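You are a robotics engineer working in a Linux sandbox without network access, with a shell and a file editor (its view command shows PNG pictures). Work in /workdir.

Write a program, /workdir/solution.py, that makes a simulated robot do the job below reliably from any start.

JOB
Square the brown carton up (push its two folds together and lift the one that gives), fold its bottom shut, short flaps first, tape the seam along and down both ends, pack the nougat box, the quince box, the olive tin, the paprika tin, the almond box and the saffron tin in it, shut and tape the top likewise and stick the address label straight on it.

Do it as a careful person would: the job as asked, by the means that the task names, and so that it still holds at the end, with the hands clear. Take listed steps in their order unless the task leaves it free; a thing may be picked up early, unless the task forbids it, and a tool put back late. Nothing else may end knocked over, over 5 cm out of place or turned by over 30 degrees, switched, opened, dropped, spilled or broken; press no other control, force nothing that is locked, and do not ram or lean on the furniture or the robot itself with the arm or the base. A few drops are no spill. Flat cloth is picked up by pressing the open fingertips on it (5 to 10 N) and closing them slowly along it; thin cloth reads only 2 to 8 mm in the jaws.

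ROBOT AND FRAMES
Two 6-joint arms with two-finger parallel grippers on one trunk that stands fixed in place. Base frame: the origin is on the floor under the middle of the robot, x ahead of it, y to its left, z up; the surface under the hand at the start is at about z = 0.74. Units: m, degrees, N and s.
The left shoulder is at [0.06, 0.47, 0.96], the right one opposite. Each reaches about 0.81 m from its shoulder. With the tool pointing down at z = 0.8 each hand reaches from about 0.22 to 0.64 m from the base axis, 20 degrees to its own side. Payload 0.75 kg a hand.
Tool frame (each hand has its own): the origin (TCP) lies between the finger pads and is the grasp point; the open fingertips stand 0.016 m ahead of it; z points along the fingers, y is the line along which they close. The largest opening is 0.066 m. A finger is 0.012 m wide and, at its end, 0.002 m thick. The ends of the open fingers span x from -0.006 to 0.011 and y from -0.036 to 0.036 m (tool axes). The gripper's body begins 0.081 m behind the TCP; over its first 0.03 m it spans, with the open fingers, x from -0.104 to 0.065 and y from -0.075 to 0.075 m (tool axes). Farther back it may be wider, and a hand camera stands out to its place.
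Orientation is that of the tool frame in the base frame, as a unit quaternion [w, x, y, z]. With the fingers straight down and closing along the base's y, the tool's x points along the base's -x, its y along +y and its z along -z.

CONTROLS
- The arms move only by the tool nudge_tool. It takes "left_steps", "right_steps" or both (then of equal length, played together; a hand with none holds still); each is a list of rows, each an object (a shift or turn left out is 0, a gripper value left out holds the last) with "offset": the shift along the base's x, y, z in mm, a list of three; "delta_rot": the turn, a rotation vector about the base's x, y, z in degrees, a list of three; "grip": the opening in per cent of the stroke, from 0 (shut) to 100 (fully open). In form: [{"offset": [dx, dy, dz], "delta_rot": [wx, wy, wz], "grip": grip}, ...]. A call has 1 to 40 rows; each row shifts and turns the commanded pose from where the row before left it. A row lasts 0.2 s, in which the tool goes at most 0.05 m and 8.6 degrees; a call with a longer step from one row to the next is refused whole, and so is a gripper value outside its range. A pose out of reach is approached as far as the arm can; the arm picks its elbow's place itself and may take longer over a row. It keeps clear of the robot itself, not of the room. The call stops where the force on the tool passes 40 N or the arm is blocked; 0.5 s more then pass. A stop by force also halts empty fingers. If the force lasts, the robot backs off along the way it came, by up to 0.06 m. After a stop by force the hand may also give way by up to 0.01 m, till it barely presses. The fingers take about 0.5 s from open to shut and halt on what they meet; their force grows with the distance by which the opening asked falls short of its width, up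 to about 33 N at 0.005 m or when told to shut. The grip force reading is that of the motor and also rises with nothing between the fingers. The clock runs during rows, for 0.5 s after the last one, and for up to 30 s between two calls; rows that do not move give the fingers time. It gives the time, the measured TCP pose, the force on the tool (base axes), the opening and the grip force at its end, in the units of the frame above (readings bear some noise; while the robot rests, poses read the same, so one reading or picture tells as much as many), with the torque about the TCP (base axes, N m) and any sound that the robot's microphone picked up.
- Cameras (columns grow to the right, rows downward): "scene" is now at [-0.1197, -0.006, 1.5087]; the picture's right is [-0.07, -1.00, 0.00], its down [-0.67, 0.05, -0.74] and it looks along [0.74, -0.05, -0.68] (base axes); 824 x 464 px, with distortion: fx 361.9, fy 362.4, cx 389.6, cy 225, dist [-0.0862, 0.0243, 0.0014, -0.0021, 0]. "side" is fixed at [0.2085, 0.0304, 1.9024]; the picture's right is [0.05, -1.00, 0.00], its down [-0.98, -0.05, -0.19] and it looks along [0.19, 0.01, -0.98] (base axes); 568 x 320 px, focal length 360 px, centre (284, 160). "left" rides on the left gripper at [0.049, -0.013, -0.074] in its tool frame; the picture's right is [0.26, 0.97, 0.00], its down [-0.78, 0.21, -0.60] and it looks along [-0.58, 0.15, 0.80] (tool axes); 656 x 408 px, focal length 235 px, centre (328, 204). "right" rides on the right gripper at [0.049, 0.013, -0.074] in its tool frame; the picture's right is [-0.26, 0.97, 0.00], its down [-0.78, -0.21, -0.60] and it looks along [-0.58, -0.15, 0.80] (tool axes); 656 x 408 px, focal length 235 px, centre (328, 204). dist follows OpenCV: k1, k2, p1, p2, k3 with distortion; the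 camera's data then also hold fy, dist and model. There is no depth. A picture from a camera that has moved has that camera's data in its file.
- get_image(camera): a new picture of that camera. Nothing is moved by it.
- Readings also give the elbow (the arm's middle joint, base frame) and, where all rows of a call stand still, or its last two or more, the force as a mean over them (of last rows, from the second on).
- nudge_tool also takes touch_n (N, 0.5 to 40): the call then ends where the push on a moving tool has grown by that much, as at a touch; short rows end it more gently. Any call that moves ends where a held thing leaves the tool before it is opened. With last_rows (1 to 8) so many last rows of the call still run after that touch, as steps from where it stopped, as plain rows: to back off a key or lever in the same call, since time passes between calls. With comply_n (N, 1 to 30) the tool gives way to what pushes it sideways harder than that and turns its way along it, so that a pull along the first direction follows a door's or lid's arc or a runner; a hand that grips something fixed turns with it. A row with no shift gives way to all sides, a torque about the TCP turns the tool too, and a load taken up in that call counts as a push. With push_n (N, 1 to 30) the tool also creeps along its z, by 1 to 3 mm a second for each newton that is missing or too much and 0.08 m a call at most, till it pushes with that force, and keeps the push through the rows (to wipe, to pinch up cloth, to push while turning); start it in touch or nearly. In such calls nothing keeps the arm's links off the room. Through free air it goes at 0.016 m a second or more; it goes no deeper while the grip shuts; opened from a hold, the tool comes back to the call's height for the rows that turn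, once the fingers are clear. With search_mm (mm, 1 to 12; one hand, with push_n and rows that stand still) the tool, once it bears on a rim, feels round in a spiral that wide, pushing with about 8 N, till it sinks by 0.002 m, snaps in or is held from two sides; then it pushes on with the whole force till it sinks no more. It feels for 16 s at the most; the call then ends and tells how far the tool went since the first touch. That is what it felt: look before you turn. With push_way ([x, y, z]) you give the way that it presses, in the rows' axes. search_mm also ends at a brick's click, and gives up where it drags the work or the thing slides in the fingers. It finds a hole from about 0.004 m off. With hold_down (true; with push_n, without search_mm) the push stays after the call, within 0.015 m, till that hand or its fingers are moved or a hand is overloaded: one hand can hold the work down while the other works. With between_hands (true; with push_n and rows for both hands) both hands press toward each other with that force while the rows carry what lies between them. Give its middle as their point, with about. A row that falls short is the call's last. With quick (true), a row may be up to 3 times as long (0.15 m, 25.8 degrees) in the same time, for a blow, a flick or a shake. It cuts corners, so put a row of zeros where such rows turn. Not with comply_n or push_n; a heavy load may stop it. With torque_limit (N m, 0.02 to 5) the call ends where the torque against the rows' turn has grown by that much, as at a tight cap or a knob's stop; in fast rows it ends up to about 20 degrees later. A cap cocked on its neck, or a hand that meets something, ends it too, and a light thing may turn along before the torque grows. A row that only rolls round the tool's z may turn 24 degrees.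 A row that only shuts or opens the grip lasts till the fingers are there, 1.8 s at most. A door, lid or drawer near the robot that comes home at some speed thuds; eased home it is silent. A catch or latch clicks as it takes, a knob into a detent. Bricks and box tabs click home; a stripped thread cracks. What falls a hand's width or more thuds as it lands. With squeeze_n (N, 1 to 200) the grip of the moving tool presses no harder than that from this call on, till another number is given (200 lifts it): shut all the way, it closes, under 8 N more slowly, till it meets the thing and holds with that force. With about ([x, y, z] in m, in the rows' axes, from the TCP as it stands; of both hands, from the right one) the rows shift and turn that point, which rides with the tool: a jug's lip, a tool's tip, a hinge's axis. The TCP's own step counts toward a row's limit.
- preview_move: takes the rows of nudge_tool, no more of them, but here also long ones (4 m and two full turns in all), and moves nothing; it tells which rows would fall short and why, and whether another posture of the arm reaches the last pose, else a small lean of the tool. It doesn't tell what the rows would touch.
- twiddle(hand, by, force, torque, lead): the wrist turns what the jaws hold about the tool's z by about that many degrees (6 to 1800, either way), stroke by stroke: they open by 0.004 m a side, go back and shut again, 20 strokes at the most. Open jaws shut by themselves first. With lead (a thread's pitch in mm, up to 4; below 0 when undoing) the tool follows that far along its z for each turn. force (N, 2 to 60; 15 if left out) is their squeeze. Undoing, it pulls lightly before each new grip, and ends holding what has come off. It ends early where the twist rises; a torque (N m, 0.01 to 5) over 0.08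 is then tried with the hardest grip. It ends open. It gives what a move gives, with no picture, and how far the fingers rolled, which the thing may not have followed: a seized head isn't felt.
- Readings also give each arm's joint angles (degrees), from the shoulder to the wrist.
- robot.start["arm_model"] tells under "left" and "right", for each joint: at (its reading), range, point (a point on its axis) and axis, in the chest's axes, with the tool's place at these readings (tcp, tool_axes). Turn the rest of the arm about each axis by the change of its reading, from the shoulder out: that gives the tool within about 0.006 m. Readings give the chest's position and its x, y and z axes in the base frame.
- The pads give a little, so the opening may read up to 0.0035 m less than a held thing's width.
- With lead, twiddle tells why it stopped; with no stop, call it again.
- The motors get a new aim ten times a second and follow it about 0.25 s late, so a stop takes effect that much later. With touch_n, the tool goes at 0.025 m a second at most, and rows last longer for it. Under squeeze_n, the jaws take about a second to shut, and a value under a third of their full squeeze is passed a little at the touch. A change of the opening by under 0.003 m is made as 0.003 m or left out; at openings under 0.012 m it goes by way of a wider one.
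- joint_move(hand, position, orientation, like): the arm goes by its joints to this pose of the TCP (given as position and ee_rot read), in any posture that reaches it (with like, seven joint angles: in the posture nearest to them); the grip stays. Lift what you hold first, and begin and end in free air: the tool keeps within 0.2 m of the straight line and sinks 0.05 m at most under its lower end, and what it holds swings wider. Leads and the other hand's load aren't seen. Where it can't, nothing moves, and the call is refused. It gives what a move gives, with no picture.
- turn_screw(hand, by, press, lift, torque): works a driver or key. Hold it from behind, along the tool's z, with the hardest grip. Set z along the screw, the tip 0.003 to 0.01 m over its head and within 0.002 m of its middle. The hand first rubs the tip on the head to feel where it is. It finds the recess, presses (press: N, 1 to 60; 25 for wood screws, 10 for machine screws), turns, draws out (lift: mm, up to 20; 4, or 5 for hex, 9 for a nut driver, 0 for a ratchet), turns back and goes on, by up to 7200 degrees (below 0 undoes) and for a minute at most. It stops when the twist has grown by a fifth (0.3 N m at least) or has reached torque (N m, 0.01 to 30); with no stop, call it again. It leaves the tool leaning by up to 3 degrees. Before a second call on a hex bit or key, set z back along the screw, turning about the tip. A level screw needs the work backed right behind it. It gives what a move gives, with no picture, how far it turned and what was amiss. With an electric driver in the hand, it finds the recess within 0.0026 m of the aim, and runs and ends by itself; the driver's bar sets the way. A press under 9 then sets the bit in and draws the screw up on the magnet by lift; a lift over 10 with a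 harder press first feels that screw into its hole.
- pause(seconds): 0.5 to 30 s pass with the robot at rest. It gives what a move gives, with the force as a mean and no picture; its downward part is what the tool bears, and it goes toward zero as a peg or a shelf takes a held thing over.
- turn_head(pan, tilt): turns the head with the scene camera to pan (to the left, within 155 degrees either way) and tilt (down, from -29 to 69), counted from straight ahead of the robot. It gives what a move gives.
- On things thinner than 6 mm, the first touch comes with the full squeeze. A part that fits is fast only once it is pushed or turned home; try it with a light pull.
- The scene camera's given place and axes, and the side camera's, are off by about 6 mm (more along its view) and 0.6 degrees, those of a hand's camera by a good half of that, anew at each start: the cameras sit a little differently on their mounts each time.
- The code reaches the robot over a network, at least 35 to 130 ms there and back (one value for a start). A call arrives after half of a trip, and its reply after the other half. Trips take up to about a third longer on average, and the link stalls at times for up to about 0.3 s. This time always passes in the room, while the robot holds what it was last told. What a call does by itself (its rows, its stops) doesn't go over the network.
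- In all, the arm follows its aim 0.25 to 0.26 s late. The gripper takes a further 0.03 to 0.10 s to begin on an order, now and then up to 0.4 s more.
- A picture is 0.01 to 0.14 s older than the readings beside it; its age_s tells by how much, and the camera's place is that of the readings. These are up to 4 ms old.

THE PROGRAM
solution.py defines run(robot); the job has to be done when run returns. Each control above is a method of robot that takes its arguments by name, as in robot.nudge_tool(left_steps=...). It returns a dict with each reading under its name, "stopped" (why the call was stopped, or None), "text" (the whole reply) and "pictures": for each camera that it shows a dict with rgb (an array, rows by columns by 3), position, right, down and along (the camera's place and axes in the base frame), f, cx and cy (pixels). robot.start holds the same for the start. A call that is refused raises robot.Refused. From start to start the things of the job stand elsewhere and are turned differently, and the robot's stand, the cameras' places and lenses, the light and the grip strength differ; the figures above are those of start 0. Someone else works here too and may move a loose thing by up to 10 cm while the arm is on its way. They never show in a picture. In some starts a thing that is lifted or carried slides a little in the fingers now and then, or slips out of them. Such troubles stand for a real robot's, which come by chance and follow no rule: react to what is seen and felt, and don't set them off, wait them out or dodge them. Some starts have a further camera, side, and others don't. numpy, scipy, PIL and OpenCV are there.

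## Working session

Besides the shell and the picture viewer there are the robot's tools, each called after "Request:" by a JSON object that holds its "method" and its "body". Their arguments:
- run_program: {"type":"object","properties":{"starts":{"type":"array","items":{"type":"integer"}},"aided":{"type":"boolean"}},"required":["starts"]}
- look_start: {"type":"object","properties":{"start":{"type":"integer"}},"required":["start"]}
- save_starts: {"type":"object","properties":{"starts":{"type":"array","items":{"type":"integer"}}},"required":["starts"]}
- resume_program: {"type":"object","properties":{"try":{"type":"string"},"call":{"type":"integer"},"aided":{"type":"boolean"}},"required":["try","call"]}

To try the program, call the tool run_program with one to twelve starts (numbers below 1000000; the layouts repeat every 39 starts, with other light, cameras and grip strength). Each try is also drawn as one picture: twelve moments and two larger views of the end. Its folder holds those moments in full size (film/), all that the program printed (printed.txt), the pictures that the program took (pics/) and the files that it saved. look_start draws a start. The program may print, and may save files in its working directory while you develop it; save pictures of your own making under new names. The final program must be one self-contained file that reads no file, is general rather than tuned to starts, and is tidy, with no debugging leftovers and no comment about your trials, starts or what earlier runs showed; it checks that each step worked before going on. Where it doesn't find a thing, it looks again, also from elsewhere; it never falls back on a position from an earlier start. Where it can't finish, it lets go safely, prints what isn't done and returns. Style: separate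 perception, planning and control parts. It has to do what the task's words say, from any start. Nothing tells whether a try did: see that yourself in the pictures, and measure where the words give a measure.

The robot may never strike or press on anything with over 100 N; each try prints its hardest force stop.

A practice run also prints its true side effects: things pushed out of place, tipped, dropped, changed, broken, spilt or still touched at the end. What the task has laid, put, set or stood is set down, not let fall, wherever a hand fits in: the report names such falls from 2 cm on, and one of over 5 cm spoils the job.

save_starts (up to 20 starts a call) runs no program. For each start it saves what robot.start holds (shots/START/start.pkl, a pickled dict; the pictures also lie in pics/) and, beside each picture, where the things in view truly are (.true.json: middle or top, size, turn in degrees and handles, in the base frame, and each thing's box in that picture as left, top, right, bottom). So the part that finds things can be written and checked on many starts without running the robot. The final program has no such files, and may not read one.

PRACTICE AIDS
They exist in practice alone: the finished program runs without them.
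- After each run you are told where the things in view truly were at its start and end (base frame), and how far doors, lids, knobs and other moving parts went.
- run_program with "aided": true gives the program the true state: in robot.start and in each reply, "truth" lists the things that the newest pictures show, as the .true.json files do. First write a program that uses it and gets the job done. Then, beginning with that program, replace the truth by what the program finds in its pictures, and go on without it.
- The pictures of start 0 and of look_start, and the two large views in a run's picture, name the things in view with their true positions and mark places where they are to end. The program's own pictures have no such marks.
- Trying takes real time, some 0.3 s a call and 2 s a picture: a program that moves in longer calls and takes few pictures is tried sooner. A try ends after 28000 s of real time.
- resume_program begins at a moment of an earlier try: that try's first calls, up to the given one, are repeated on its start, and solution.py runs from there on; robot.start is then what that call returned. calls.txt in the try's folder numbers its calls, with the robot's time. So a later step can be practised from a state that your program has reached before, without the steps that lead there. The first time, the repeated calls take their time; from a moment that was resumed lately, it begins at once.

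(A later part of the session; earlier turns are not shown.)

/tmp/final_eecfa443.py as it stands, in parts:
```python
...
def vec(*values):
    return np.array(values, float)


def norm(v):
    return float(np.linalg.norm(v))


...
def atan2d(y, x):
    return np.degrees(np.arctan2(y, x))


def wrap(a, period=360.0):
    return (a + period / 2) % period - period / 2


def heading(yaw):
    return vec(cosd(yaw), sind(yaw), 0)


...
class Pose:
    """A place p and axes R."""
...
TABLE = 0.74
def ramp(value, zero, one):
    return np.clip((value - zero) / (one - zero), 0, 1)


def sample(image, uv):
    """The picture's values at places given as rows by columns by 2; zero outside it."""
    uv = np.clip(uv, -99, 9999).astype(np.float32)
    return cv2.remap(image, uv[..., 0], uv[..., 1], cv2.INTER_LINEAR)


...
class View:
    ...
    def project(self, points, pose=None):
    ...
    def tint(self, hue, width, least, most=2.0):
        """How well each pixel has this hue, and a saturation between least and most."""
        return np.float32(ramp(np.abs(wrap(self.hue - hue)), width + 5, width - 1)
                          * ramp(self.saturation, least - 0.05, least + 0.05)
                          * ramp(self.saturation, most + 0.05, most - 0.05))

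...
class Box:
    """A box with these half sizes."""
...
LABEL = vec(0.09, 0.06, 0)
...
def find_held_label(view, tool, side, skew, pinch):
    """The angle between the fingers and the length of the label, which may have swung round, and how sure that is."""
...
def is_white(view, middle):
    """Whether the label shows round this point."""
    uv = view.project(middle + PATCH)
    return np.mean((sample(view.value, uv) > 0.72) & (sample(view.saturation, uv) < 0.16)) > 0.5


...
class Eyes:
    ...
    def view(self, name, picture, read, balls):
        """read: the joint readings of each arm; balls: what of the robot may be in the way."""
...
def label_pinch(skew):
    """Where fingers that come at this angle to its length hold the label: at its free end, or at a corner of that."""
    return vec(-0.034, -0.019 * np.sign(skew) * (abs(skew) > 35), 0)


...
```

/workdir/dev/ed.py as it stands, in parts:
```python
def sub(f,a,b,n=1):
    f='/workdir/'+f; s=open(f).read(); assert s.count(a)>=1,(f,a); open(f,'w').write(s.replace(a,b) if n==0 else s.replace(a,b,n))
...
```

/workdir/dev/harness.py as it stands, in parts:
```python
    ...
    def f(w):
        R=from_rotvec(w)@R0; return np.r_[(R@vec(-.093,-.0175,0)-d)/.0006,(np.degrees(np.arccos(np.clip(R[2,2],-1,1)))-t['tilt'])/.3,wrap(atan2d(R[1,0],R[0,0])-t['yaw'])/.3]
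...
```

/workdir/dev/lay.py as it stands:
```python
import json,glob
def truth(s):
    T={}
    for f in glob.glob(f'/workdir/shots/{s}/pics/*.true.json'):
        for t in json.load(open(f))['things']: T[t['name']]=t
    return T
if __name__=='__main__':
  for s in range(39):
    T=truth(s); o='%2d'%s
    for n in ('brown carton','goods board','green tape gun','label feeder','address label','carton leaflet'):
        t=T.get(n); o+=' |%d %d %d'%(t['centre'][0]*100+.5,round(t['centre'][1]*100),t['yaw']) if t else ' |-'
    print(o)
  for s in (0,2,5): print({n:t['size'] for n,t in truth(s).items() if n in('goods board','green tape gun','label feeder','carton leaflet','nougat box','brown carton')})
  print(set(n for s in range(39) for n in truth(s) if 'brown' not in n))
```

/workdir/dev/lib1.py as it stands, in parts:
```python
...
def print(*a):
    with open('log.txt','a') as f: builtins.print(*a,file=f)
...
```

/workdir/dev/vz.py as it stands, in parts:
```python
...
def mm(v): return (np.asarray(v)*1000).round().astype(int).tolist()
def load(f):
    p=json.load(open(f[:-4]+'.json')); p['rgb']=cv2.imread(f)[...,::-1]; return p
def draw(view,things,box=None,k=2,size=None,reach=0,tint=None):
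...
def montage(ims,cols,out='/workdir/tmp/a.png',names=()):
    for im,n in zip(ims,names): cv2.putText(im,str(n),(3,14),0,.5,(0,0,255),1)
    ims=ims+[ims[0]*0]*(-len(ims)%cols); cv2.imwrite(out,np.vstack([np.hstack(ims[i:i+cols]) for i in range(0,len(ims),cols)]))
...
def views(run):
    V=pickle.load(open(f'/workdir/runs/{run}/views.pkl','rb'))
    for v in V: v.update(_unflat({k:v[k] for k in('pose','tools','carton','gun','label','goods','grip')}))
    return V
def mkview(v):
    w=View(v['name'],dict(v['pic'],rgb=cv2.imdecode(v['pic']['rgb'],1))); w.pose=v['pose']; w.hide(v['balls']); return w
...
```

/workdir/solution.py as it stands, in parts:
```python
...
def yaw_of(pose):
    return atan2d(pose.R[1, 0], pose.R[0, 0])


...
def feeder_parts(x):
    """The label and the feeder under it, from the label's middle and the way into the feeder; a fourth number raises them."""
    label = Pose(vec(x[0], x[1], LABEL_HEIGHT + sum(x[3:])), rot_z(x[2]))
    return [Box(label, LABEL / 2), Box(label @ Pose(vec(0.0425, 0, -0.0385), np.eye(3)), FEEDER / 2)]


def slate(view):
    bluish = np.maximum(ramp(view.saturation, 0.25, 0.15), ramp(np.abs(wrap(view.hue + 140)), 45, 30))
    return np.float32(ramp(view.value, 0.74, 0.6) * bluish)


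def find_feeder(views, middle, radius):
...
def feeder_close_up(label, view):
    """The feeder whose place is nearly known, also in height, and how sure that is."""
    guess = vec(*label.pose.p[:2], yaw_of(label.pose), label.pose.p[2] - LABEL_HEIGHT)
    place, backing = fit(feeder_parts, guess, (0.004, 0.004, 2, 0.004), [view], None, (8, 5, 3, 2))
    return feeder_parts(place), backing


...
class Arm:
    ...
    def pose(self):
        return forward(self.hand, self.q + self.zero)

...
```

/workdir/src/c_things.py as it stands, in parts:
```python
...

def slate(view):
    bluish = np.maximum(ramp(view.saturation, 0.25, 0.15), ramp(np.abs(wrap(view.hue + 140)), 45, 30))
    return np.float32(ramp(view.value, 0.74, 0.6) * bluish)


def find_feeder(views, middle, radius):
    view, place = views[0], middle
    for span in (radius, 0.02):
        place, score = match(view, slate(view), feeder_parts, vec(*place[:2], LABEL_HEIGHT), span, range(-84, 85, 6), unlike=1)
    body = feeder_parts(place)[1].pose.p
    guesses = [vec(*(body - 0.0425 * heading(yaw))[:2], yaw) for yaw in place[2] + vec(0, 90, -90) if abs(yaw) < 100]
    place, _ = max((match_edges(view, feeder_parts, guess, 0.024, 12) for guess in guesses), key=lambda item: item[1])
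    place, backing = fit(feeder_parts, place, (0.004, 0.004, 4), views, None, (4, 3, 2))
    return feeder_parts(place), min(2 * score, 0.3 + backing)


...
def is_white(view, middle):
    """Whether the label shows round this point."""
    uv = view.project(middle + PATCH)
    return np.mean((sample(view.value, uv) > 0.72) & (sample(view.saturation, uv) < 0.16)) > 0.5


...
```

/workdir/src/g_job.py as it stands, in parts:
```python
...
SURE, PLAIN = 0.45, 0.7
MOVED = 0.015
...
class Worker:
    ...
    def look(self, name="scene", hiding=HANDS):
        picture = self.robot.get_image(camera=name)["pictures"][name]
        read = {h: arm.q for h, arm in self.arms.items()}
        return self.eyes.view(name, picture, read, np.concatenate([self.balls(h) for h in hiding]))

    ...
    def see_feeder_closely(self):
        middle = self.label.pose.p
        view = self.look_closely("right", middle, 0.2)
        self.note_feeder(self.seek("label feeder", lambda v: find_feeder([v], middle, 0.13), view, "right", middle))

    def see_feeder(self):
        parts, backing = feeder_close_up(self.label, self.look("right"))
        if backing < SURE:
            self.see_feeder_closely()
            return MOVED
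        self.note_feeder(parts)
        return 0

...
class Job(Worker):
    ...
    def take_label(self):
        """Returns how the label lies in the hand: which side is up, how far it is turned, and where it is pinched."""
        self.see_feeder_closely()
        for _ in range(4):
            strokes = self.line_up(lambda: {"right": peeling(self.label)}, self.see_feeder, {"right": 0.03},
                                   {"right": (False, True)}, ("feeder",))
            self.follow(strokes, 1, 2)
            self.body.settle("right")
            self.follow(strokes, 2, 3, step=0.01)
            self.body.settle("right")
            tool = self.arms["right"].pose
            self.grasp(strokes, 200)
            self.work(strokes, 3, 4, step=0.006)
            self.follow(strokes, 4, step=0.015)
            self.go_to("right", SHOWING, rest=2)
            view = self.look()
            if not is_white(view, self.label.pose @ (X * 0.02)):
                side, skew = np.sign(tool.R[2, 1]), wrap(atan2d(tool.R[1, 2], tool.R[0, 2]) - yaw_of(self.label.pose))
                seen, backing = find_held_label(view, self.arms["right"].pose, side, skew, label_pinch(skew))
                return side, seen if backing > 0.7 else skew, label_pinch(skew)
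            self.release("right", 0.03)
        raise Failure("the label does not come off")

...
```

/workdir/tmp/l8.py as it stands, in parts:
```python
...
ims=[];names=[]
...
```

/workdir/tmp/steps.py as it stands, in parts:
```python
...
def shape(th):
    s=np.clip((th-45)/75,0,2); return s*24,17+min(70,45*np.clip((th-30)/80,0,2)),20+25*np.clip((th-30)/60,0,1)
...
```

```bash
cd /workdir && cp /tmp/final_eecfa443.py solution.py; for d in runs/143_*; do echo $d; cut -c1-200 $d/log.txt; done
```

```text
runs/143_start532
== finding the things call 0 t0
flat ly [461, 12] y-73 c2.3  true ly [457, 13] y-72 c2.0  zero [ 0.9  0.2 -0.4 -2.  -0.9 -1.1] [-0.5 -0.1 -0.4  0.8  0.5 -1.5]
== making room call 44 t92
== squaring the carton up call 46 t98
  lay_ready 53 ly [392, 6] y-92 c2.0  d [-1, 0] -0.3 0.9
  POP 44 -180/6 177/9; -172/5 172/10; -171/6 172/18; -170/6 172/32; -170/6 171/44; -169/6 169/57; -164/6 162/73;
  lying 84 ly [375, 18] y-97 c92.0  d [0, -1] -0.9 0.1
== standing it bottom up call 84 t177
== folding the bottom's short flaps call 93 t200
== shutting the bottom call 125 t274
   abreast 146  2.3/7 1.1/1 0.9/0 0.9/8 z 1 2
   span True [5, -1] c89.7 90 90
== taping the bottom call 155 t331
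   far 14:3.4 18:4.7 w21.8
  taped True 226 s 267 355 r 500 l 553 353
== turning the carton over call 226 t448
  bring_to 235 ? on [402, 9] y32 c90.0 [90, 89, 90, 89]
== packing the goods call 254 t535
   felt 279 40.9 [100, 42, 24]
   felt 296 45.5 [66, 46, 34]
   felt 315 43.6 [66, 44, 30]
   felt 334 35.6 [50, 36, 40]
   felt 350 39.6 [60, 40, 36]
   felt 369 33.3 [42, 34, 24]
== folding the top's short flaps call 380 t765
== shutting the top call 396 t817
   abreast 407  0.9/0 0.5/-11 0.5/-14 1.0/1 z 1 -1
  bring_to 423 ? up [369, -46] y28 c91.0 [83, 6, 83, 9]
   abreast 434  1.2/0 0.8/-1 0.8/-1 0.8/0 z 1 2
   span True [1, -2] c90.2 90 90
== taping the top call 441 t922
   far 14:1.0 18:2.5 w21.8
  bare_part 503 ? up [371, -46] y28 c89.8 [90, 90, 90, 89]
  taped far end 510 s 215 252 r 503 l 538 7
  tape 511 ? up [371, -46] y28 c90.0 [90, 86, 90, 86]
   abreast 519  1.0/0 1.0/0 1.0/0 0.7/0 z 0 1
   span True [3, -1] c90.2 90 90
   far 14:0.5 18:1.5 w21.8
  bare_part 592 ? up [373, -48] y29 c89.8 [90, 90, 90, 89]
  taped far end 599 s 217 266 r 496 l 536 9
  which 626 ? up [386, -36] y154 c89.7 [90, 89, 90, 88]
  which 635 ? up [390, -47] y193 c89.9 [90, 89, 90, 89]
  which 644 ? up [372, -43] y206 c89.9 [90, 89, 90, 88]
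  tape 645 ? up [371, -43] y206 c90.0 [90, 86, 90, 86]
   abreast 653  1.0/0 1.0/0 1.1/0 1.1/0 z 0 -1
   span True [3, -1] c90.1 90 90
   far 14:3.7 18:4.6 w21.8
  bare_part 723 ? up [373, -45] y27 c89.7 [90, 90, 90, 89]
  taped True 730 s 221 238 r 489 l 544 267
== sticking the label on call 730 t1427
== putting the tape gun back call 760 t1491
== end call 760 t1491
cpu 103
runs/143_start539
== finding the things call 0 t0
flat ly [450, -1] y-112 c2.0  true ly [453, -2] y-112 c2.0  zero [ 1.5  0.2 -0.3 -4.   0.9 -1. ] [ 0.2 -0.2  0.1  0.2  0.4 -0.7]
== making room call 46 t98
== squaring the carton up call 48 t104
  lay_ready 55 ly [395, 20] y-85 c2.0  d [0, 1] -0.0 0.5
  POP 44 -180/5 175/9; -173/5 170/8; -173/5 170/19; -173/5 169/33; -172/5 167/46; -172/6 164/57; -169/6 157/73;
== standing it bottom up call 79 t178
== folding the bottom's short flaps call 88 t201
== shutting the bottom call 120 t275
   abreast 140  2.2/6 0.9/0 0.9/-1 0.8/3 z 3 2
   span True [1, -3] c89.7 90 90
== taping the bottom call 148 t330
   far 14:4.1 17:4.9 w21.7
  taped True 216 s 238 174 r 528 l 610 302
== turning the carton over call 216 t442
== packing the goods call 245 t523
   felt 268 40.9 [100, 42, 24]
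   felt 285 45.6 [66, 46, 34]
   felt 301 43.7 [66, 44, 30]
   felt 317 35.7 [50, 36, 40]
   felt 335 39.4 [60, 40, 36]
   felt 351 33.5 [42, 34, 24]
== folding the top's short flaps call 361 t735
== shutting the top call 377 t788
   abreast 385  1.4/3 0.4/-16 0.5/-12 1.0/1 z 0 -4
   abreast 413  1.0/0 1.0/0 0.8/-1 0.7/-1 z 3 2
   span True [0, -4] c90.3 90 90
== taping the top call 421 t891
   far 14:4.3 17:4.7 w21.7
  taped True 486 s 186 295 r 622 l 607 165
== sticking the label on call 486 t999
== putting the tape gun back call 524 t1080
== end call 524 t1080
cpu 71
runs/143_start578
== finding the things call 0 t0
flat ly [449, -1] y-112 c2.3  true ly [453, -2] y-112 c2.0  zero [ 1.5  0.1 -0.2 -4.1  0.9 -1. ] [ 0.2 -0.  -0.1  0.2  0.5 -0.8]
  saffron tin 44 !!VISION [17, -13, 0] -1 tilt 0
== making room call 46 t97
== squaring the carton up call 48 t104
  POP 43 -183/5 178/8; -172/6 170/9; -173/6 169/20; -172/6 169/33; -171/6 169/44; -171/6 166/57; -169/6 156/72;
  lying 79 ly [384, 32] y-81 c90.6  d [0, 2] -0.2 0.1
== standing it bottom up call 79 t176
== folding the bottom's short flaps call 88 t198
== shutting the bottom call 119 t270
   abreast 140  2.3/7 1.0/0 0.9/0 0.7/1 z 3 3
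   span True [3, -2] c90.3 90 90
== taping the bottom call 147 t324
   gun 165 al -134 sd 4 up 30 p 62 roll -1 yaw 2 | true al -135 sd -2 up 25 p 62 roll 1 yaw -0 shift [-2, 0, 2] turn [-0.  1. -1.] w21.6 
   far 14:4.2 17:5.0 w21.6
  taped True 220 s 305 113 r 581 l 635 442
== turning the carton over call 220 t436
== packing the goods call 248 t515
   felt 270 40.9 [100, 42, 24]
   felt 286 45.4 [66, 46, 34]
   felt 303 43.7 [66, 44, 30]
   felt 320 35.6 [50, 36, 40]
   felt 335 39.2 [60, 40, 36]
   felt 354 33.3 [42, 34, 24]
== folding the top's short flaps call 365 t724
  which 380 ? up [384, -24] y32 c89.1 [84, -71, 83, -70]
  fold_short_flaps 381 ? up [383, -24] y32 c89.2 [84, -71, 81, -70]
  which 396 ? up [382, -24] y32 c89.3 [84, -71, 83, -70]
  fold_short_flaps 397 ? up [383, -24] y32 c89.2 [84, -70, 83, -69]
== shutting the top call 397 t829
   abreast 408  1.3/2 0.4/-15 0.4/-12 1.0/0 z 0 -1
  raise_long_flaps 411 ? up [378, -22] y35 c89.7 [84, 5, 82, 9]
   abreast 435  0.7/-1 0.9/0 0.8/-1 0.7/1 z 3 3
   span True [2, -3] c89.8 90 90
== taping the top call 443 t931
   far 14:4.0 17:4.9 w21.8
  bare_part 501 ? up [369, -47] y29 c89.4 [90, 89, 90, 89]
  taped True 508 s 290 157 r 591 l 600 230
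== sticking the label on call 508 t1037
  address label 514 !!VISION [154, 111, 1] 45 tilt 0
  address label 524 !!VISION [-133, -52, 1] 0 tilt 0
  address label 528 !!VISION [-269, -3, 1] 64 tilt 0
  address label 532 !!VISION [-365, -76, 1] 60 tilt 0
  take_stock 537 ? up [369, -47] y29 c89.5 [90, 85, 90, 85]
  address label 542 !!VISION [-408, -27, 1] -32 tilt 0
Traceback (most recent call last):
  File "solution.py", line 3145, in carry_out
    step()
    
  File "solution.py", line 3099, in stick_label
    held = self.take_label()
  File "solution.py", line 3079, in take_label
    strokes = self.line_up(lambda: {"right": peeling(self.label)}, self.see_feeder, {"right": 0.03},
  File "solution.py", line 2282, in line_up
    raise Failure("the thing does not stay in its place")
<run_path>.Failure: the thing does not stay in its place

During handling of the above exception, another exception occurred:

Traceback (most recent call last):
  File "solution.py", line 3099, in stick_label
    held = self.take_label()
  File "solution.py", line 3079, in take_label
    strokes = self.line_up(lambda: {"right": peeling(self.label)}, self.see_feeder, {"right": 0.03},
  File "solution.py", line 2274, in line_up
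    chosen = {h: self.approach(h, strokes, openings[h], (flips or {}).get(h, (False,)), (*ways, *but))
                 
  File "solution.py", line 2263, in approach
    raise Failure(f"the {hand} hand has no room to work")
<run_path>.Failure: the right hand has no room to work

cpu 80
```

```bash
cd /workdir && md5sum solution.py && export PYTHONPATH=dev:tmp:$PYTHONPATH OMP_NUM_THREADS=1 && sed -n 140,176p src/g_job.py; sed -n 315,329p src/g_job.py; grep -n "^SURE\|^PLAIN\|^MOVED" src/*.py; cat > tmp/f1.py <<'E'
from vz import *
V=views(sys.argv[1]); ims=[];names=[]
for i,v in enumerate(V):
    if any('feeder' in b for b in v['by']):
        w=mkview(v); L=v['label']; nxt=V[min(i+1,len(V)-1)]['label']
        P,sc=find_feeder([w],L.pose.p,.13); Q,b=feeder_close_up(L,w)
        t=v['T'].get('address label')
        print(v['n'],v['name'],v['by'][:3],'exp',mm(L.pose.p),round(yaw_of(L.pose)),'find',mm(P[0].pose.p),round(yaw_of(P[0].pose)),'%.2f'%sc,'close %.2f'%b,'true',t and (t['centre'],t['yaw']))
        ims.append(draw(w,[P],box=(0,0,w.rgb.shape[1],w.rgb.shape[0]),size=(500,311))); names.append(v['n'])
        if len(ims)==1: w.rgb=np.dstack([slate(w)]*3); ims.append(draw(w,[feeder_parts((*L.pose.p[:2],yaw_of(L.pose)))],box=(0,0,656,408),size=(500,311))); names.append('slate')
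montage(ims[:9],3,names=names)
E
python3 tmp/f1.py 143_start578
```

```text
eecfa443038a0a6dcb752f3dc28334a0  solution.py
    def look_over_table(self):
        """The leaflet is left out, whose print is like that of the goods."""
        return self.look().cover(self.room.things["leaflet"])

    def look_closely(self, hand, points, height=0.2, offsets=(0.05, 0.12), aside=0):
        """A picture of these points by the hand's camera."""
        postures = viewpoints(hand, self.eyes.mounts[hand], np.atleast_2d(points), (height, height + 0.05), offsets,
                              self.gap_at(hand), aside)
        if not postures:
            raise Failure(f"the {hand} camera finds no place to look from")
        self.go_to(hand, min(postures, key=lambda q: norm(q - self.arms[hand].q)), rest=1)
        return self.look(hand)

    def idle_hand(self):
        return min(HANDS, key=lambda h: norm(self.arms[h].push) + bool(self.taken[h]))

    def seek(self, name, find, view, hand, middle):
        """What find makes of the view or, if that is not sure, of what the hand sees from above."""
        thing, score = find(view)
        for height in (0.33, 0.24):
            if score < SURE:
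                thing, score = max((thing, score), find(self.look_closely(hand, middle, height)), key=lambda item: item[1])
        if score < SURE / 2:
            raise Failure(f"the {name} is not to be seen")
        return thing

    def note_carton(self, carton):
        self.carton, self.room.things["carton"] = carton, carton.parts()

    def note_gun(self, gun):
        self.gun, self.room.things["gun"] = gun, whole_gun(gun)

    def note_feeder(self, parts):
        self.label, self.room.things["feeder"] = parts[0], parts

    def note_goods(self, name, box):
        self.goods[name], self.room.things[name] = box, [box]
    def find_the_rest(self, view):
        leaflet, score = find_leaflet(view)
        if score > 0.6:
            self.room.things["leaflet"] = leaflet
        view.cover(self.room.things["leaflet"])
        board = self.room.things["board"] = self.seek("board", find_board, view, "left", vec(0.48, 0.38, TABLE))
        middle = board[0].pose.p
        for name in GOODS:
            self.note_goods(name, self.seek(name, lambda v: find_goods(name, v, middle, 0.17, TABLE + BOARD[2], on=board[0]),
                                            view, "left", middle))
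        middle = vec(0.43, -0.28, TABLE)
        self.note_gun(self.seek("tape gun", lambda v: find_gun(v, middle, 0.22), view, "right", middle))
        middle = vec(0.48, -0.45, TABLE)
        self.note_feeder(self.seek("label feeder", lambda v: find_feeder([v], middle, 0.18), view, "right", middle))

src/g_job.py:7:SURE, PLAIN = 0.45, 0.7
src/g_job.py:8:MOVED = 0.015
510 right ['look_closely', 'see_feeder_closely', 'take_label'] exp [480, -534, 816] 95 find [605, -419, 816] 72 0.36 close 0.19 true ([0.469, -0.522, 0.815], -60.0)
512 right ['look_closely', 'seek', 'see_feeder_closely'] exp [480, -534, 816] 95 find [619, -411, 816] 75 0.44 close 0.19 true ([0.469, -0.522, 0.815], -60.0)
514 right ['look_closely', 'seek', 'see_feeder_closely'] exp [480, -534, 816] 95 find [612, -413, 816] 75 0.43 close 0.17 true ([0.469, -0.522, 0.815], -60.0)
516 right ['see_feeder', 'line_up', 'take_label'] exp [619, -411, 816] 75 find [669, -319, 816] 58 0.23 close 0.16 true ([0.469, -0.522, 0.815], -60.0)
518 right ['look_closely', 'see_feeder_closely', 'see_feeder'] exp [619, -411, 816] 75 find [759, -316, 816] -30 0.40 close 0.10 true ([0.469, -0.522, 0.815], -60.0)
520 right ['look_closely', 'seek', 'see_feeder_closely'] exp [619, -411, 816] 75 find [466, -520, 816] 30 1.15 close 0.08 true ([0.469, -0.522, 0.815], -60.0)
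522 right ['see_feeder', 'line_up', 'take_label'] exp [466, -520, 816] 30 find [332, -509, 816] -5 0.51 close 0.43 true ([0.469, -0.522, 0.815], -60.0)
524 right ['look_closely', 'see_feeder_closely', 'see_feeder'] exp [466, -520, 816] 30 find [332, -573, 816] 30 0.57 close 0.69 true ([0.469, -0.522, 0.815], -60.0)
526 right ['see_feeder', 'line_up', 'take_label'] exp [332, -573, 816] 30 find [445, -542, 816] 66 0.35 close 0.12 true ([0.469, -0.522, 0.815], -60.0)
528 right ['look_closely', 'see_feeder_closely', 'see_feeder'] exp [332, -573, 816] 30 find [196, -524, 816] 94 0.54 close 0.10 true ([0.469, -0.522, 0.815], -60.0)
530 right ['see_feeder', 'line_up', 'take_label'] exp [196, -524, 816] 94 find [96, -586, 816] 89 0.69 close 0.21 true ([0.469, -0.522, 0.815], -60.0)
532 right ['look_closely', 'see_feeder_closely', 'see_feeder'] exp [196, -524, 816] 94 find [100, -597, 816] 90 0.75 close 0.32 true ([0.469, -0.522, 0.815], -60.0)
542 right ['look_closely', 'see_feeder_closely', 'take_label'] exp [100, -597, 816] 90 find [57, -548, 816] -2 0.51 close 0.27 true ([0.469, -0.522, 0.815], -60.0)
```

View /workdir/tmp/a.png

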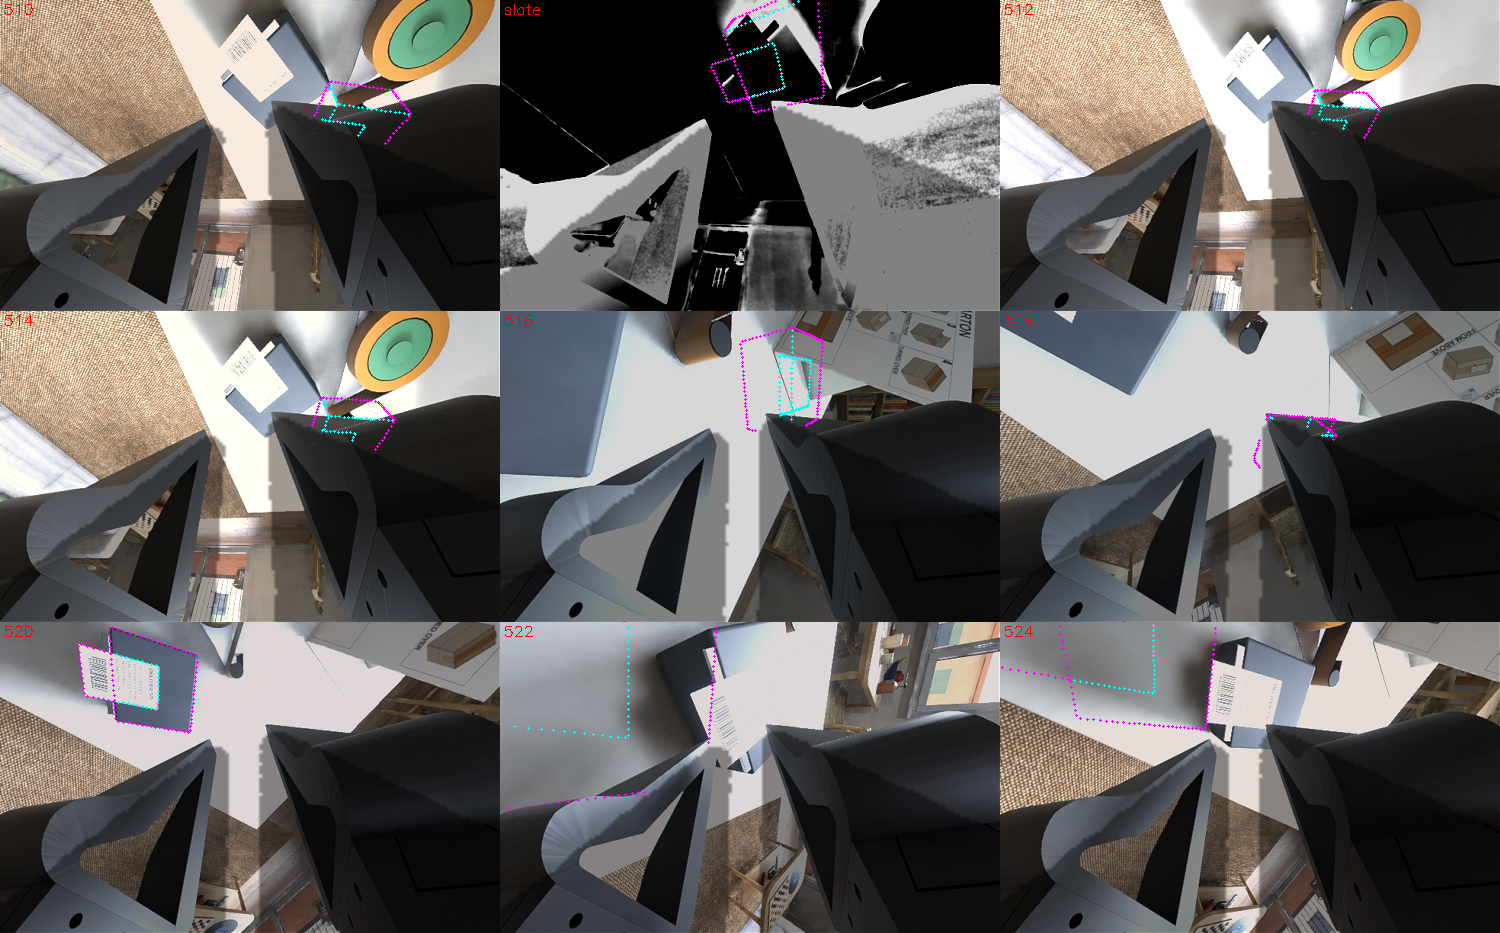

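```bash
cd /workdir && export PYTHONPATH=dev:tmp:$PYTHONPATH OMP_NUM_THREADS=1 && nproc && sed -n 277,314p src/g_job.py; cat > tmp/f2.py <<'E'
from vz import *
from multiprocessing import Pool
def one(p):
    run=p[5:-10]; out=[]
    try: V=views(run)
    except Exception as e: return out
    first=[v for v in V if v['name']=='scene' and v['by'][0]=='look_over_table' and 'survey' in v['by']][-1:]
    for v in first+[v for v in V if any('feeder' in b for b in v['by'])]:
        t=v['T'].get('address label'); f=v['T'].get('label feeder')
        if t and abs(t['centre'][2]-.815)<.002: x=vec(*(np.array(t['centre'])+v['off'])[:2],wrap(t['yaw']+90))
        elif f and v['name']=='scene': y=wrap(f['yaw']+90); x=vec(*(np.array(f['centre'])+v['off']-.038*heading(y))[:2],y)
        else: continue
        kind='survey' if v['name']=='scene' else 'close' if v['by'][0]=='see_feeder' else 'look'
        L=v['label']; out.append(dict(run=run,n=v['n'],kind=kind,x=x,name=v['name'],pic=v['pic'],pose=(v['pose'].p,v['pose'].R),balls=v['balls'],exp=L and (L.pose.p,L.pose.R)))
    return out
with Pool(4) as P: D=sum(P.map(one,sorted(glob.glob('runs/*/views.pkl')),1),[])
pickle.dump(D,open('tmp/feeders.pkl','wb'))
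import collections; print(collections.Counter(d['kind'] for d in D))
E
time python3 tmp/f2.py
```

```text
1
    def survey(self):
        """Finds the things, and from the flat carton the errors of cameras and joints."""
        self.room.things["unknown"] = [block((0, -1, 0), (1, 1, 0.82))]
        self.park(*HANDS)
        self.body.take(self.robot.turn_head(pan=0, tilt=52))
        view = self.look()
        for _ in range(3):
            carton = self.seek("flat carton", find_flat_carton, view, "left", vec(0.42, 0.05, TABLE))
            views = [view] + [v for hand in HANDS for v in self.look_around(hand, carton.middle)] + [self.look()]
            view = views[-1]
            if norm(find_flat_carton(view)[0].middle - carton.middle) < 0.004:
                break
        carton, _ = self.eyes.calibrate(carton, views)
        turned = by_its_creases(carton, views)
        carton = carton if turned is carton else self.eyes.calibrate(turned, views)[0]
        self.note_carton(carton.moved((*carton.numbers[:2], wrap(carton.yaw + 90) - 90)))
        for hand in HANDS:
            self.arms[hand].zero = self.eyes.zero(hand)
        self.find_the_rest(self.look())
        del self.room.things["unknown"]
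        self.see_gun_closely()
        self.gun_found, self.room.gun_home = self.gun, gun_place(self.room, self.gun, self.carton)

    def make_room(self):
        """A gun that lies in the carton's way is laid aside."""
        if self.room.gun_home is not self.gun_found:
            self.move_gun()
        self.park(*HANDS)

    def look_around(self, hand, target):
        postures = viewpoints(hand, self.eyes.mounts[hand], target[None], (0.26, 0.34), (0.08, 0.2), self.gap_at(hand))
        views = []
        for q in shortest_tour(self.arms[hand].q, self.eyes.telling_postures(hand, postures[::len(postures) // 60 or 1], 8)):
            self.go_to(hand, q, rest=1)
            views.append(self.look(hand))
        self.park(hand)
        return views

Counter({'close': 58, 'look': 56})
real	0m6.083s
user	0m3.548s
sys	0m5.417s
```

```bash
cd /workdir && export PYTHONPATH=dev:tmp:$PYTHONPATH OMP_NUM_THREADS=1 && sed -i "s/v\['by'\]\[0\]=='look_over_table' and 'survey' in v\['by'\]/v['by'][0]=='survey'/; s/with Pool(4) as P: D=sum(P.map(one,\(.*\),1),\[\])/D=sum(map(one,\1),[])/" tmp/f2.py && python3 tmp/f2.py && cat > tmp/fd.py <<'E'
from vz import *
D=pickle.load(open('tmp/feeders.pkl','rb'))
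def mk(d): return mkview(dict(d,pose=Pose(*d['pose'])))
E
cat > tmp/f3.py <<'E'
from fd import *
R=[]
for d in D:
    w=mk(d); L=feeder_parts(d['x'])[0]
    pts=np.array([[L.pose@vec(a,b,0) for a,b in [(a,b) for a in (.06,.07,.08) for b in np.linspace(-.04,.04,5)]+[(a,b) for a in (0,.02,.04) for b in (-.045,.045)]]])
    uv=w.project(pts); ok=sample(w.clear,uv)[0]>.99
    col=[np.median(sample(im,uv)[0][ok]) if ok.sum()>3 else np.nan for im in (w.value,w.saturation,np.float32(wrap(w.hue+140)))]
    if d['kind']=='close':
        P,sc=feeder_close_up(Box(Pose(*d['exp']),LABEL/2),w); mid=d['exp'][0]
    else:
        mid,r=(vec(.48,-.45,TABLE),.18) if d['kind']=='survey' else (d['exp'][0],.13); P,sc=find_feeder([w],mid,r)
    if d['kind']!='survey' and norm(mid[:2]-d['x'][:2])>.13: continue
    e=norm(P[0].pose.p[:2]-d['x'][:2])*1000; a=wrap(yaw_of(P[0].pose)-d['x'][2])
    R.append((d['kind'],*col,sc,e,abs(a)))
    if e>9 or abs(a)>5 or sc<.65 or col[0]>.66: print(d['run'],d['n'],d['kind'],'v%.2f s%.2f h%.0f'%tuple(col),'score %.2f e%.0f a%.0f'%(sc,e,a))
np.set_printoptions(precision=2)
for k in ('survey','look','close'): print(k); print(np.nanpercentile([r[1:] for r in R if r[0]==k],(0,5,50,95,100),axis=0).T)
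E
time python3 tmp/f3.py
```

```text
Counter({'survey': 109, 'close': 58, 'look': 56})
072_start17 42 survey v0.71 s0.23 h-9 score 0.88 e10 a-3
073_start17 42 survey v0.71 s0.23 h-9 score 0.89 e11 a-3
086_start17 42 survey v0.71 s0.23 h-9 score 0.87 e11 a-2
090_start78 42 survey v0.70 s0.17 h-6 score 0.73 e16 a71
090_start81 41 survey v0.49 s0.13 h-3 score 1.13 e11 a-0
090_start84 42 survey v0.55 s0.17 h-3 score 1.24 e10 a-0
091_start78 42 survey v0.70 s0.17 h-6 score 0.73 e16 a71
101_start105 42 survey v0.64 s0.17 h-3 score 1.19 e11 a1
101_start111 42 survey v0.58 s0.10 h2 score 1.28 e11 a-1
105_start119 43 survey v0.54 s0.18 h-5 score 1.12 e10 a-1
105_start119 109 close v0.85 s0.02 h-41 score 0.81 e38 a-13
105_start119 124 close v0.84 s0.01 h-50 score 0.77 e38 a-13
105_start120 65 close v0.96 s0.01 h-127 score 0.53 e56 a-6
105_start120 77 close v0.95 s0.01 h-140 score 0.55 e56 a-6
105_start120 91 close v0.96 s0.01 h-124 score 0.57 e56 a-6
105_start159 42 survey v0.45 s0.15 h-4 score 1.18 e9 a-1
105_start159 63 close v0.55 s0.06 h2 score 0.69 e27 a1
105_start159 76 close v0.75 s0.03 h-0 score 0.85 e27 a1
105_start159 88 close v0.68 s0.07 h-1 score 0.68 e27 a1
105_start198 68 close v0.86 s0.08 h43 score 0.62 e30 a-1
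105_start198 80 close v0.83 s0.07 h-7 score 0.59 e30 a-0
105_start198 94 close v0.84 s0.06 h-7 score 0.54 e30 a-0
107_start135 42 survey v0.71 s0.15 h-5 score 0.91 e4 a-1
107_start161 43 survey v0.67 s0.16 h-7 score 1.02 e6 a-1
108_start119 43 survey v0.54 s0.18 h-6 score 1.12 e10 a-1
108_start135 42 survey v0.71 s0.15 h-5 score 0.92 e5 a-0
108_start161 43 survey v0.67 s0.16 h-6 score 1.01 e6 a-1
109_start161 43 survey v0.68 s0.16 h-6 score 1.00 e6 a-1
120_start405 41 survey v0.64 s0.17 h-10 score 1.19 e10 a-0
120_start407 42 survey v0.73 s0.16 h-4 score 0.91 e12 a-1
120_start410 527 close v0.71 s0.07 h2 score 0.76 e1 a-0
127_start404 559 close v0.57 s0.14 h-5 score 0.63 e7 a-0
127_start415 511 close v0.77 s0.06 h-10 score 0.84 e6 a0
127_start417 42 survey v0.60 s0.17 h-3 score 1.30 e11 a0
129_start466 507 close v0.85 s0.07 h-6 score 0.83 e2 a-0
143_start578 42 survey v0.85 s0.16 h-3 score 0.65 e16 a65
143_start578 510 look v0.80 s0.16 h-4 score 0.36 e173 a42
143_start578 512 look v0.93 s0.18 h-4 score 0.44 e190 a45
143_start578 514 look v0.91 s0.18 h-6 score 0.43 e182 a45
143_start578 522 close v1.04 s0.03 h142 score 0.43 e3 a-0
143_start578 524 look v0.85 s0.17 h-2 score 0.57 e143 a-0
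survey
[[  0.45   0.52   0.58   0.71   0.85]
 [  0.05   0.11   0.17   0.2    0.23]
 [-13.68  -7.68  -3.72  -0.31  39.63]
 [  0.65   0.9    1.19   1.3    1.3 ]
 [  0.31   1.37   4.97  11.23  16.15]
 [  0.01   0.08   0.6    2.31  70.75]]
look
[[  0.46   0.46   0.53   0.83   0.93]
 [  0.07   0.12   0.16   0.19   0.2 ]
 [ -8.63  -8.14  -2.64  -0.54   2.2 ]
 [  0.36   0.51   1.13   1.24   1.25]
 [  0.15   0.5    2.5  157.82 189.72]
 [  0.     0.02   0.27  21.38  44.79]]
close
[[   0.43    0.47    0.59    0.95    1.04]
 [   0.01    0.01    0.14    0.19    0.2 ]
 [-140.19  -71.82   -4.26    2.06  141.83]
 [   0.43    0.55    0.8     0.96    0.99]
 [   0.18    0.86    3.12   43.73   56.35]
 [   0.      0.03    0.3     5.81   12.89]]
real	1m21.043s
user	1m23.193s
sys	0m1.503s
```

```bash
cd /workdir && export PYTHONPATH=dev:tmp:$PYTHONPATH OMP_NUM_THREADS=1 && sed -n 18,27p src/g_job.py && python3 - <<'E'
from ed import *
sub(T,'''def slate(view):
    bluish = np.maximum(ramp(view.saturation, 0.25, 0.15), ramp(np.abs(wrap(view.hue + 140)), 45, 30))
    return np.float32(ramp(view.value, 0.74, 0.6) * bluish)
''','''def slate(view):
    """Dark grey or blue; in a strong light, pale blue."""
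    bluish = np.maximum(ramp(view.saturation, 0.25, 0.15), ramp(np.abs(wrap(view.hue + 140)), 45, 30))
    return np.maximum(np.float32(ramp(view.value, 0.74, 0.6) * bluish), view.tint(-144, 16, 0.1))
''')
sub(T,'return feeder_parts(place), min(2 * score, 0.3 + backing)','return feeder_parts(place), min(2 * score - 0.3, backing)')
sub(T,'''    return np.mean((sample(view.value, uv) > 0.72) & (sample(view.saturation, uv) < 0.16)) > 0.5
''','''    value, saturation, blue = (sample(image, uv) for image in (view.value, view.saturation, slate(view)))
    return np.mean((value > 0.72) & (saturation < 0.16) & (blue < 0.5)) > 0.5
''')
sub(J,'''        parts, backing = feeder_close_up(self.label, self.look("right"))
        if backing < SURE:
            self.see_feeder_closely()
            return MOVED
''','''        """From so near, glare may hide most of its edges; fewer do once a look from above has found it unmoved."""
        expected = self.label
        parts, backing = feeder_close_up(expected, self.look("right"))
        if backing < (SURE / 2 if self.feeder_glares else SURE):
            self.see_feeder_closely()
            self.feeder_glares = norm(self.label.pose.p - expected.pose.p) < MOVED
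            return MOVED
''')
sub(J,'''            if not is_white(view, self.label.pose @ (X * 0.02)):
                side, skew = np.sign(tool.R[2, 1]), wrap(atan2d(tool.R[1, 2], tool.R[0, 2]) - yaw_of(self.label.pose))
                seen, backing = find_held_label(view, self.arms["right"].pose, side, skew, label_pinch(skew))
                return side, seen if backing > 0.7 else skew, label_pinch(skew)
''','''            side, skew = np.sign(tool.R[2, 1]), wrap(atan2d(tool.R[1, 2], tool.R[0, 2]) - yaw_of(self.label.pose))
            seen, backing = find_held_label(view, self.arms["right"].pose, side, skew, label_pinch(skew))
            if backing > PLAIN or not is_white(view, self.label.pose @ (X * 0.02)):
                return side, seen if backing > PLAIN else skew, label_pinch(skew)
''')
E
sed -i 's/sc<.65 or col\[0\]>.66/sc<.6 or col[0]>.75/; s/if e>9 or/if "105_" not in d["run"] and (e>13 or/; s/col\[0\]>.75: print/col[0]>.75): print/' tmp/f3.py; python3 tmp/f3.py
```

```text
    """The robot with its eyes, and what it knows of the room."""

    def __init__(self, robot):
        self.robot, self.body, self.eyes, self.room = robot, Body(robot), Eyes(robot.start), Room()
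        self.arms = self.body.arms
        self.loads, self.taken = dict.fromkeys(HANDS), dict.fromkeys(HANDS)
        self.carton = self.gun = self.gun_found = self.label = None
        self.grip = GUN_GRIP
        self.goods, self.piles, self.overview = {}, dict(EMPTY), None

127_start415 511 close v0.77 s0.06 h-10 score 0.84 e6 a0
129_start466 507 close v0.85 s0.07 h-6 score 0.83 e2 a-0
143_start578 42 survey v0.85 s0.16 h-3 score 0.78 e4 a-1
143_start578 510 look v0.80 s0.16 h-4 score 0.69 e1 a0
143_start578 512 look v0.93 s0.18 h-4 score 0.76 e2 a0
143_start578 514 look v0.91 s0.18 h-6 score 0.70 e1 a0
143_start578 522 close v1.04 s0.03 h142 score 0.43 e3 a-0
143_start578 524 look v0.85 s0.17 h-2 score 0.74 e2 a-1
survey
[[  0.45   0.52   0.58   0.71   0.85]
 [  0.05   0.11   0.17   0.2    0.23]
 [-13.68  -7.68  -3.72  -0.31  39.63]
 [  0.74   0.78   0.91   1.     1.  ]
 [  0.31   1.42   4.79   9.93  11.4 ]
 [  0.01   0.08   0.56   1.64   2.5 ]]
look
[[ 0.46  0.46  0.53  0.83  0.93]
 [ 0.07  0.12  0.16  0.19  0.2 ]
 [-8.63 -8.14 -2.64 -0.54  2.2 ]
 [ 0.62  0.71  0.83  0.94  0.95]
 [ 0.15  0.5   2.3   7.24  8.28]
 [ 0.    0.02  0.24  1.03  1.23]]
close
[[   0.43    0.47    0.59    0.95    1.04]
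 [   0.01    0.01    0.14    0.19    0.2 ]
 [-140.19  -71.82   -4.26    2.06  141.83]
 [   0.43    0.55    0.8     0.96    0.99]
 [   0.18    0.86    3.12   43.73   56.35]
 [   0.      0.03    0.3     5.81   12.89]]
```

Request:
{"method": "save_starts", "body": {"starts": [600,601,602,603,604,605,606,607,608,609,610,611,612,613,614,615,616,617,618,619]}}

```text
shots/600: start.pkl, pics/000_scene.true.json, pics/000_right.true.json, pics/000_left.true.json, pics/000_side.true.json
shots/601: start.pkl, pics/000_scene.true.json, pics/000_right.true.json, pics/000_left.true.json, pics/000_side.true.json
shots/602: start.pkl, pics/000_scene.true.json, pics/000_right.true.json, pics/000_left.true.json, pics/000_side.true.json
shots/603: start.pkl, pics/000_scene.true.json, pics/000_right.true.json, pics/000_left.true.json, pics/000_side.true.json
shots/604: start.pkl, pics/000_scene.true.json, pics/000_right.true.json, pics/000_left.true.json, pics/000_side.true.json
shots/605: start.pkl, pics/000_scene.true.json, pics/000_right.true.json, pics/000_left.true.json, pics/000_side.true.json
shots/606: start.pkl, pics/000_scene.true.json, pics/000_right.true.json, pics/000_left.true.json, pics/000_side.true.json
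shots/607: start.pkl, pics/000_scene.true.json, pics/000_right.true.json, pics/000_left.true.json, pics/000_side.true.json
shots/608: start.pkl, pics/000_scene.true.json, pics/000_right.true.json, pics/000_left.true.json, pics/000_side.true.json
shots/609: start.pkl, pics/000_scene.true.json, pics/000_right.true.json, pics/000_left.true.json, pics/000_side.true.json
shots/610: start.pkl, pics/000_scene.true.json, pics/000_right.true.json, pics/000_left.true.json, pics/000_side.true.json
shots/611: start.pkl, pics/000_scene.true.json, pics/000_right.true.json, pics/000_left.true.json, pics/000_side.true.json
shots/612: start.pkl, pics/000_scene.true.json, pics/000_right.true.json, pics/000_left.true.json, pics/000_side.true.json
shots/613: start.pkl, pics/000_scene.true.json, pics/000_right.true.json, pics/000_left.true.json, pics/000_side.true.json
shots/614: start.pkl, pics/000_scene.true.json, pics/000_right.true.json, pics/000_left.true.json, pics/000_side.true.json
shots/615: start.pkl, pics/000_scene.true.json, pics/000_right.true.json, pics/000_left.true.json, pics/000_side.true.json
shots/616: start.pkl, pics/000_scene.true.json, pics/000_right.true.json, pics/000_left.true.json, pics/000_side.true.json
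shots/617: start.pkl, pics/000_scene.true.json, pics/000_right.true.json, pics/000_left.true.json, pics/000_side.true.json
shots/618: start.pkl, pics/000_scene.true.json, pics/000_right.true.json, pics/000_left.true.json, pics/000_side.true.json
shots/619: start.pkl, pics/000_scene.true.json, pics/000_right.true.json, pics/000_left.true.json, pics/000_side.true.json
```

```bash
ls /workdir/shots | wc -l
```

```text
59
```

Request:
{"method": "save_starts", "body": {"starts": [620,621,622,623,624,625,626,627,628,629,630,631,632,633,634,635,636,637,638,639]}}

```text
shots/620: start.pkl, pics/000_scene.true.json, pics/000_right.true.json, pics/000_left.true.json, pics/000_side.true.json
shots/621: start.pkl, pics/000_scene.true.json, pics/000_right.true.json, pics/000_left.true.json, pics/000_side.true.json
shots/622: start.pkl, pics/000_scene.true.json, pics/000_right.true.json, pics/000_left.true.json, pics/000_side.true.json
shots/623: start.pkl, pics/000_scene.true.json, pics/000_right.true.json, pics/000_left.true.json, pics/000_side.true.json
shots/624: start.pkl, pics/000_scene.true.json, pics/000_right.true.json, pics/000_left.true.json, pics/000_side.true.json
shots/625: start.pkl, pics/000_scene.true.json, pics/000_right.true.json, pics/000_left.true.json, pics/000_side.true.json
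shots/626: start.pkl, pics/000_scene.true.json, pics/000_right.true.json, pics/000_left.true.json, pics/000_side.true.json
shots/627: start.pkl, pics/000_scene.true.json, pics/000_right.true.json, pics/000_left.true.json, pics/000_side.true.json
shots/628: start.pkl, pics/000_scene.true.json, pics/000_right.true.json, pics/000_left.true.json, pics/000_side.true.json
shots/629: start.pkl, pics/000_scene.true.json, pics/000_right.true.json, pics/000_left.true.json, pics/000_side.true.json
shots/630: start.pkl, pics/000_scene.true.json, pics/000_right.true.json, pics/000_left.true.json, pics/000_side.true.json
shots/631: start.pkl, pics/000_scene.true.json, pics/000_right.true.json, pics/000_left.true.json, pics/000_side.true.json
shots/632: start.pkl, pics/000_scene.true.json, pics/000_right.true.json, pics/000_left.true.json, pics/000_side.true.json
shots/633: start.pkl, pics/000_scene.true.json, pics/000_right.true.json, pics/000_left.true.json, pics/000_side.true.json
shots/634: start.pkl, pics/000_scene.true.json, pics/000_right.true.json, pics/000_left.true.json, pics/000_side.true.json
shots/635: start.pkl, pics/000_scene.true.json, pics/000_right.true.json, pics/000_left.true.json, pics/000_side.true.json
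shots/636: start.pkl, pics/000_scene.true.json, pics/000_right.true.json, pics/000_left.true.json, pics/000_side.true.json
shots/637: start.pkl, pics/000_scene.true.json, pics/000_right.true.json, pics/000_left.true.json, pics/000_side.true.json
shots/638: start.pkl, pics/000_scene.true.json, pics/000_right.true.json, pics/000_left.true.json, pics/000_side.true.json
shots/639: start.pkl, pics/000_scene.true.json, pics/000_right.true.json, pics/000_left.true.json, pics/000_side.true.json
```

Request:
{"method": "save_starts", "body": {"starts": [640,641,642,643,644,645,646,647,648,649,650,651,652,653,654,655,656,657,658,659]}}

```text
shots/640: start.pkl, pics/000_scene.true.json, pics/000_right.true.json, pics/000_left.true.json, pics/000_side.true.json
shots/641: start.pkl, pics/000_scene.true.json, pics/000_right.true.json, pics/000_left.true.json, pics/000_side.true.json
shots/642: start.pkl, pics/000_scene.true.json, pics/000_right.true.json, pics/000_left.true.json, pics/000_side.true.json
shots/643: start.pkl, pics/000_scene.true.json, pics/000_right.true.json, pics/000_left.true.json, pics/000_side.true.json
shots/644: start.pkl, pics/000_scene.true.json, pics/000_right.true.json, pics/000_left.true.json, pics/000_side.true.json
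shots/645: start.pkl, pics/000_scene.true.json, pics/000_right.true.json, pics/000_left.true.json, pics/000_side.true.json
shots/646: start.pkl, pics/000_scene.true.json, pics/000_right.true.json, pics/000_left.true.json, pics/000_side.true.json
shots/647: start.pkl, pics/000_scene.true.json, pics/000_right.true.json, pics/000_left.true.json, pics/000_side.true.json
shots/648: start.pkl, pics/000_scene.true.json, pics/000_right.true.json, pics/000_left.true.json, pics/000_side.true.json
shots/649: start.pkl, pics/000_scene.true.json, pics/000_right.true.json, pics/000_left.true.json, pics/000_side.true.json
shots/650: start.pkl, pics/000_scene.true.json, pics/000_right.true.json, pics/000_left.true.json, pics/000_side.true.json
shots/651: start.pkl, pics/000_scene.true.json, pics/000_right.true.json, pics/000_left.true.json, pics/000_side.true.json
shots/652: start.pkl, pics/000_scene.true.json, pics/000_right.true.json, pics/000_left.true.json, pics/000_side.true.json
shots/653: start.pkl, pics/000_scene.true.json, pics/000_right.true.json, pics/000_left.true.json, pics/000_side.true.json
shots/654: start.pkl, pics/000_scene.true.json, pics/000_right.true.json, pics/000_left.true.json, pics/000_side.true.json
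shots/655: start.pkl, pics/000_scene.true.json, pics/000_right.true.json, pics/000_left.true.json, pics/000_side.true.json
shots/656: start.pkl, pics/000_scene.true.json, pics/000_right.true.json, pics/000_left.true.json, pics/000_side.true.json
shots/657: start.pkl, pics/000_scene.true.json, pics/000_right.true.json, pics/000_left.true.json, pics/000_side.true.json
shots/658: start.pkl, pics/000_scene.true.json, pics/000_right.true.json, pics/000_left.true.json, pics/000_side.true.json
shots/659: start.pkl, pics/000_scene.true.json, pics/000_right.true.json, pics/000_left.true.json, pics/000_side.true.json
```

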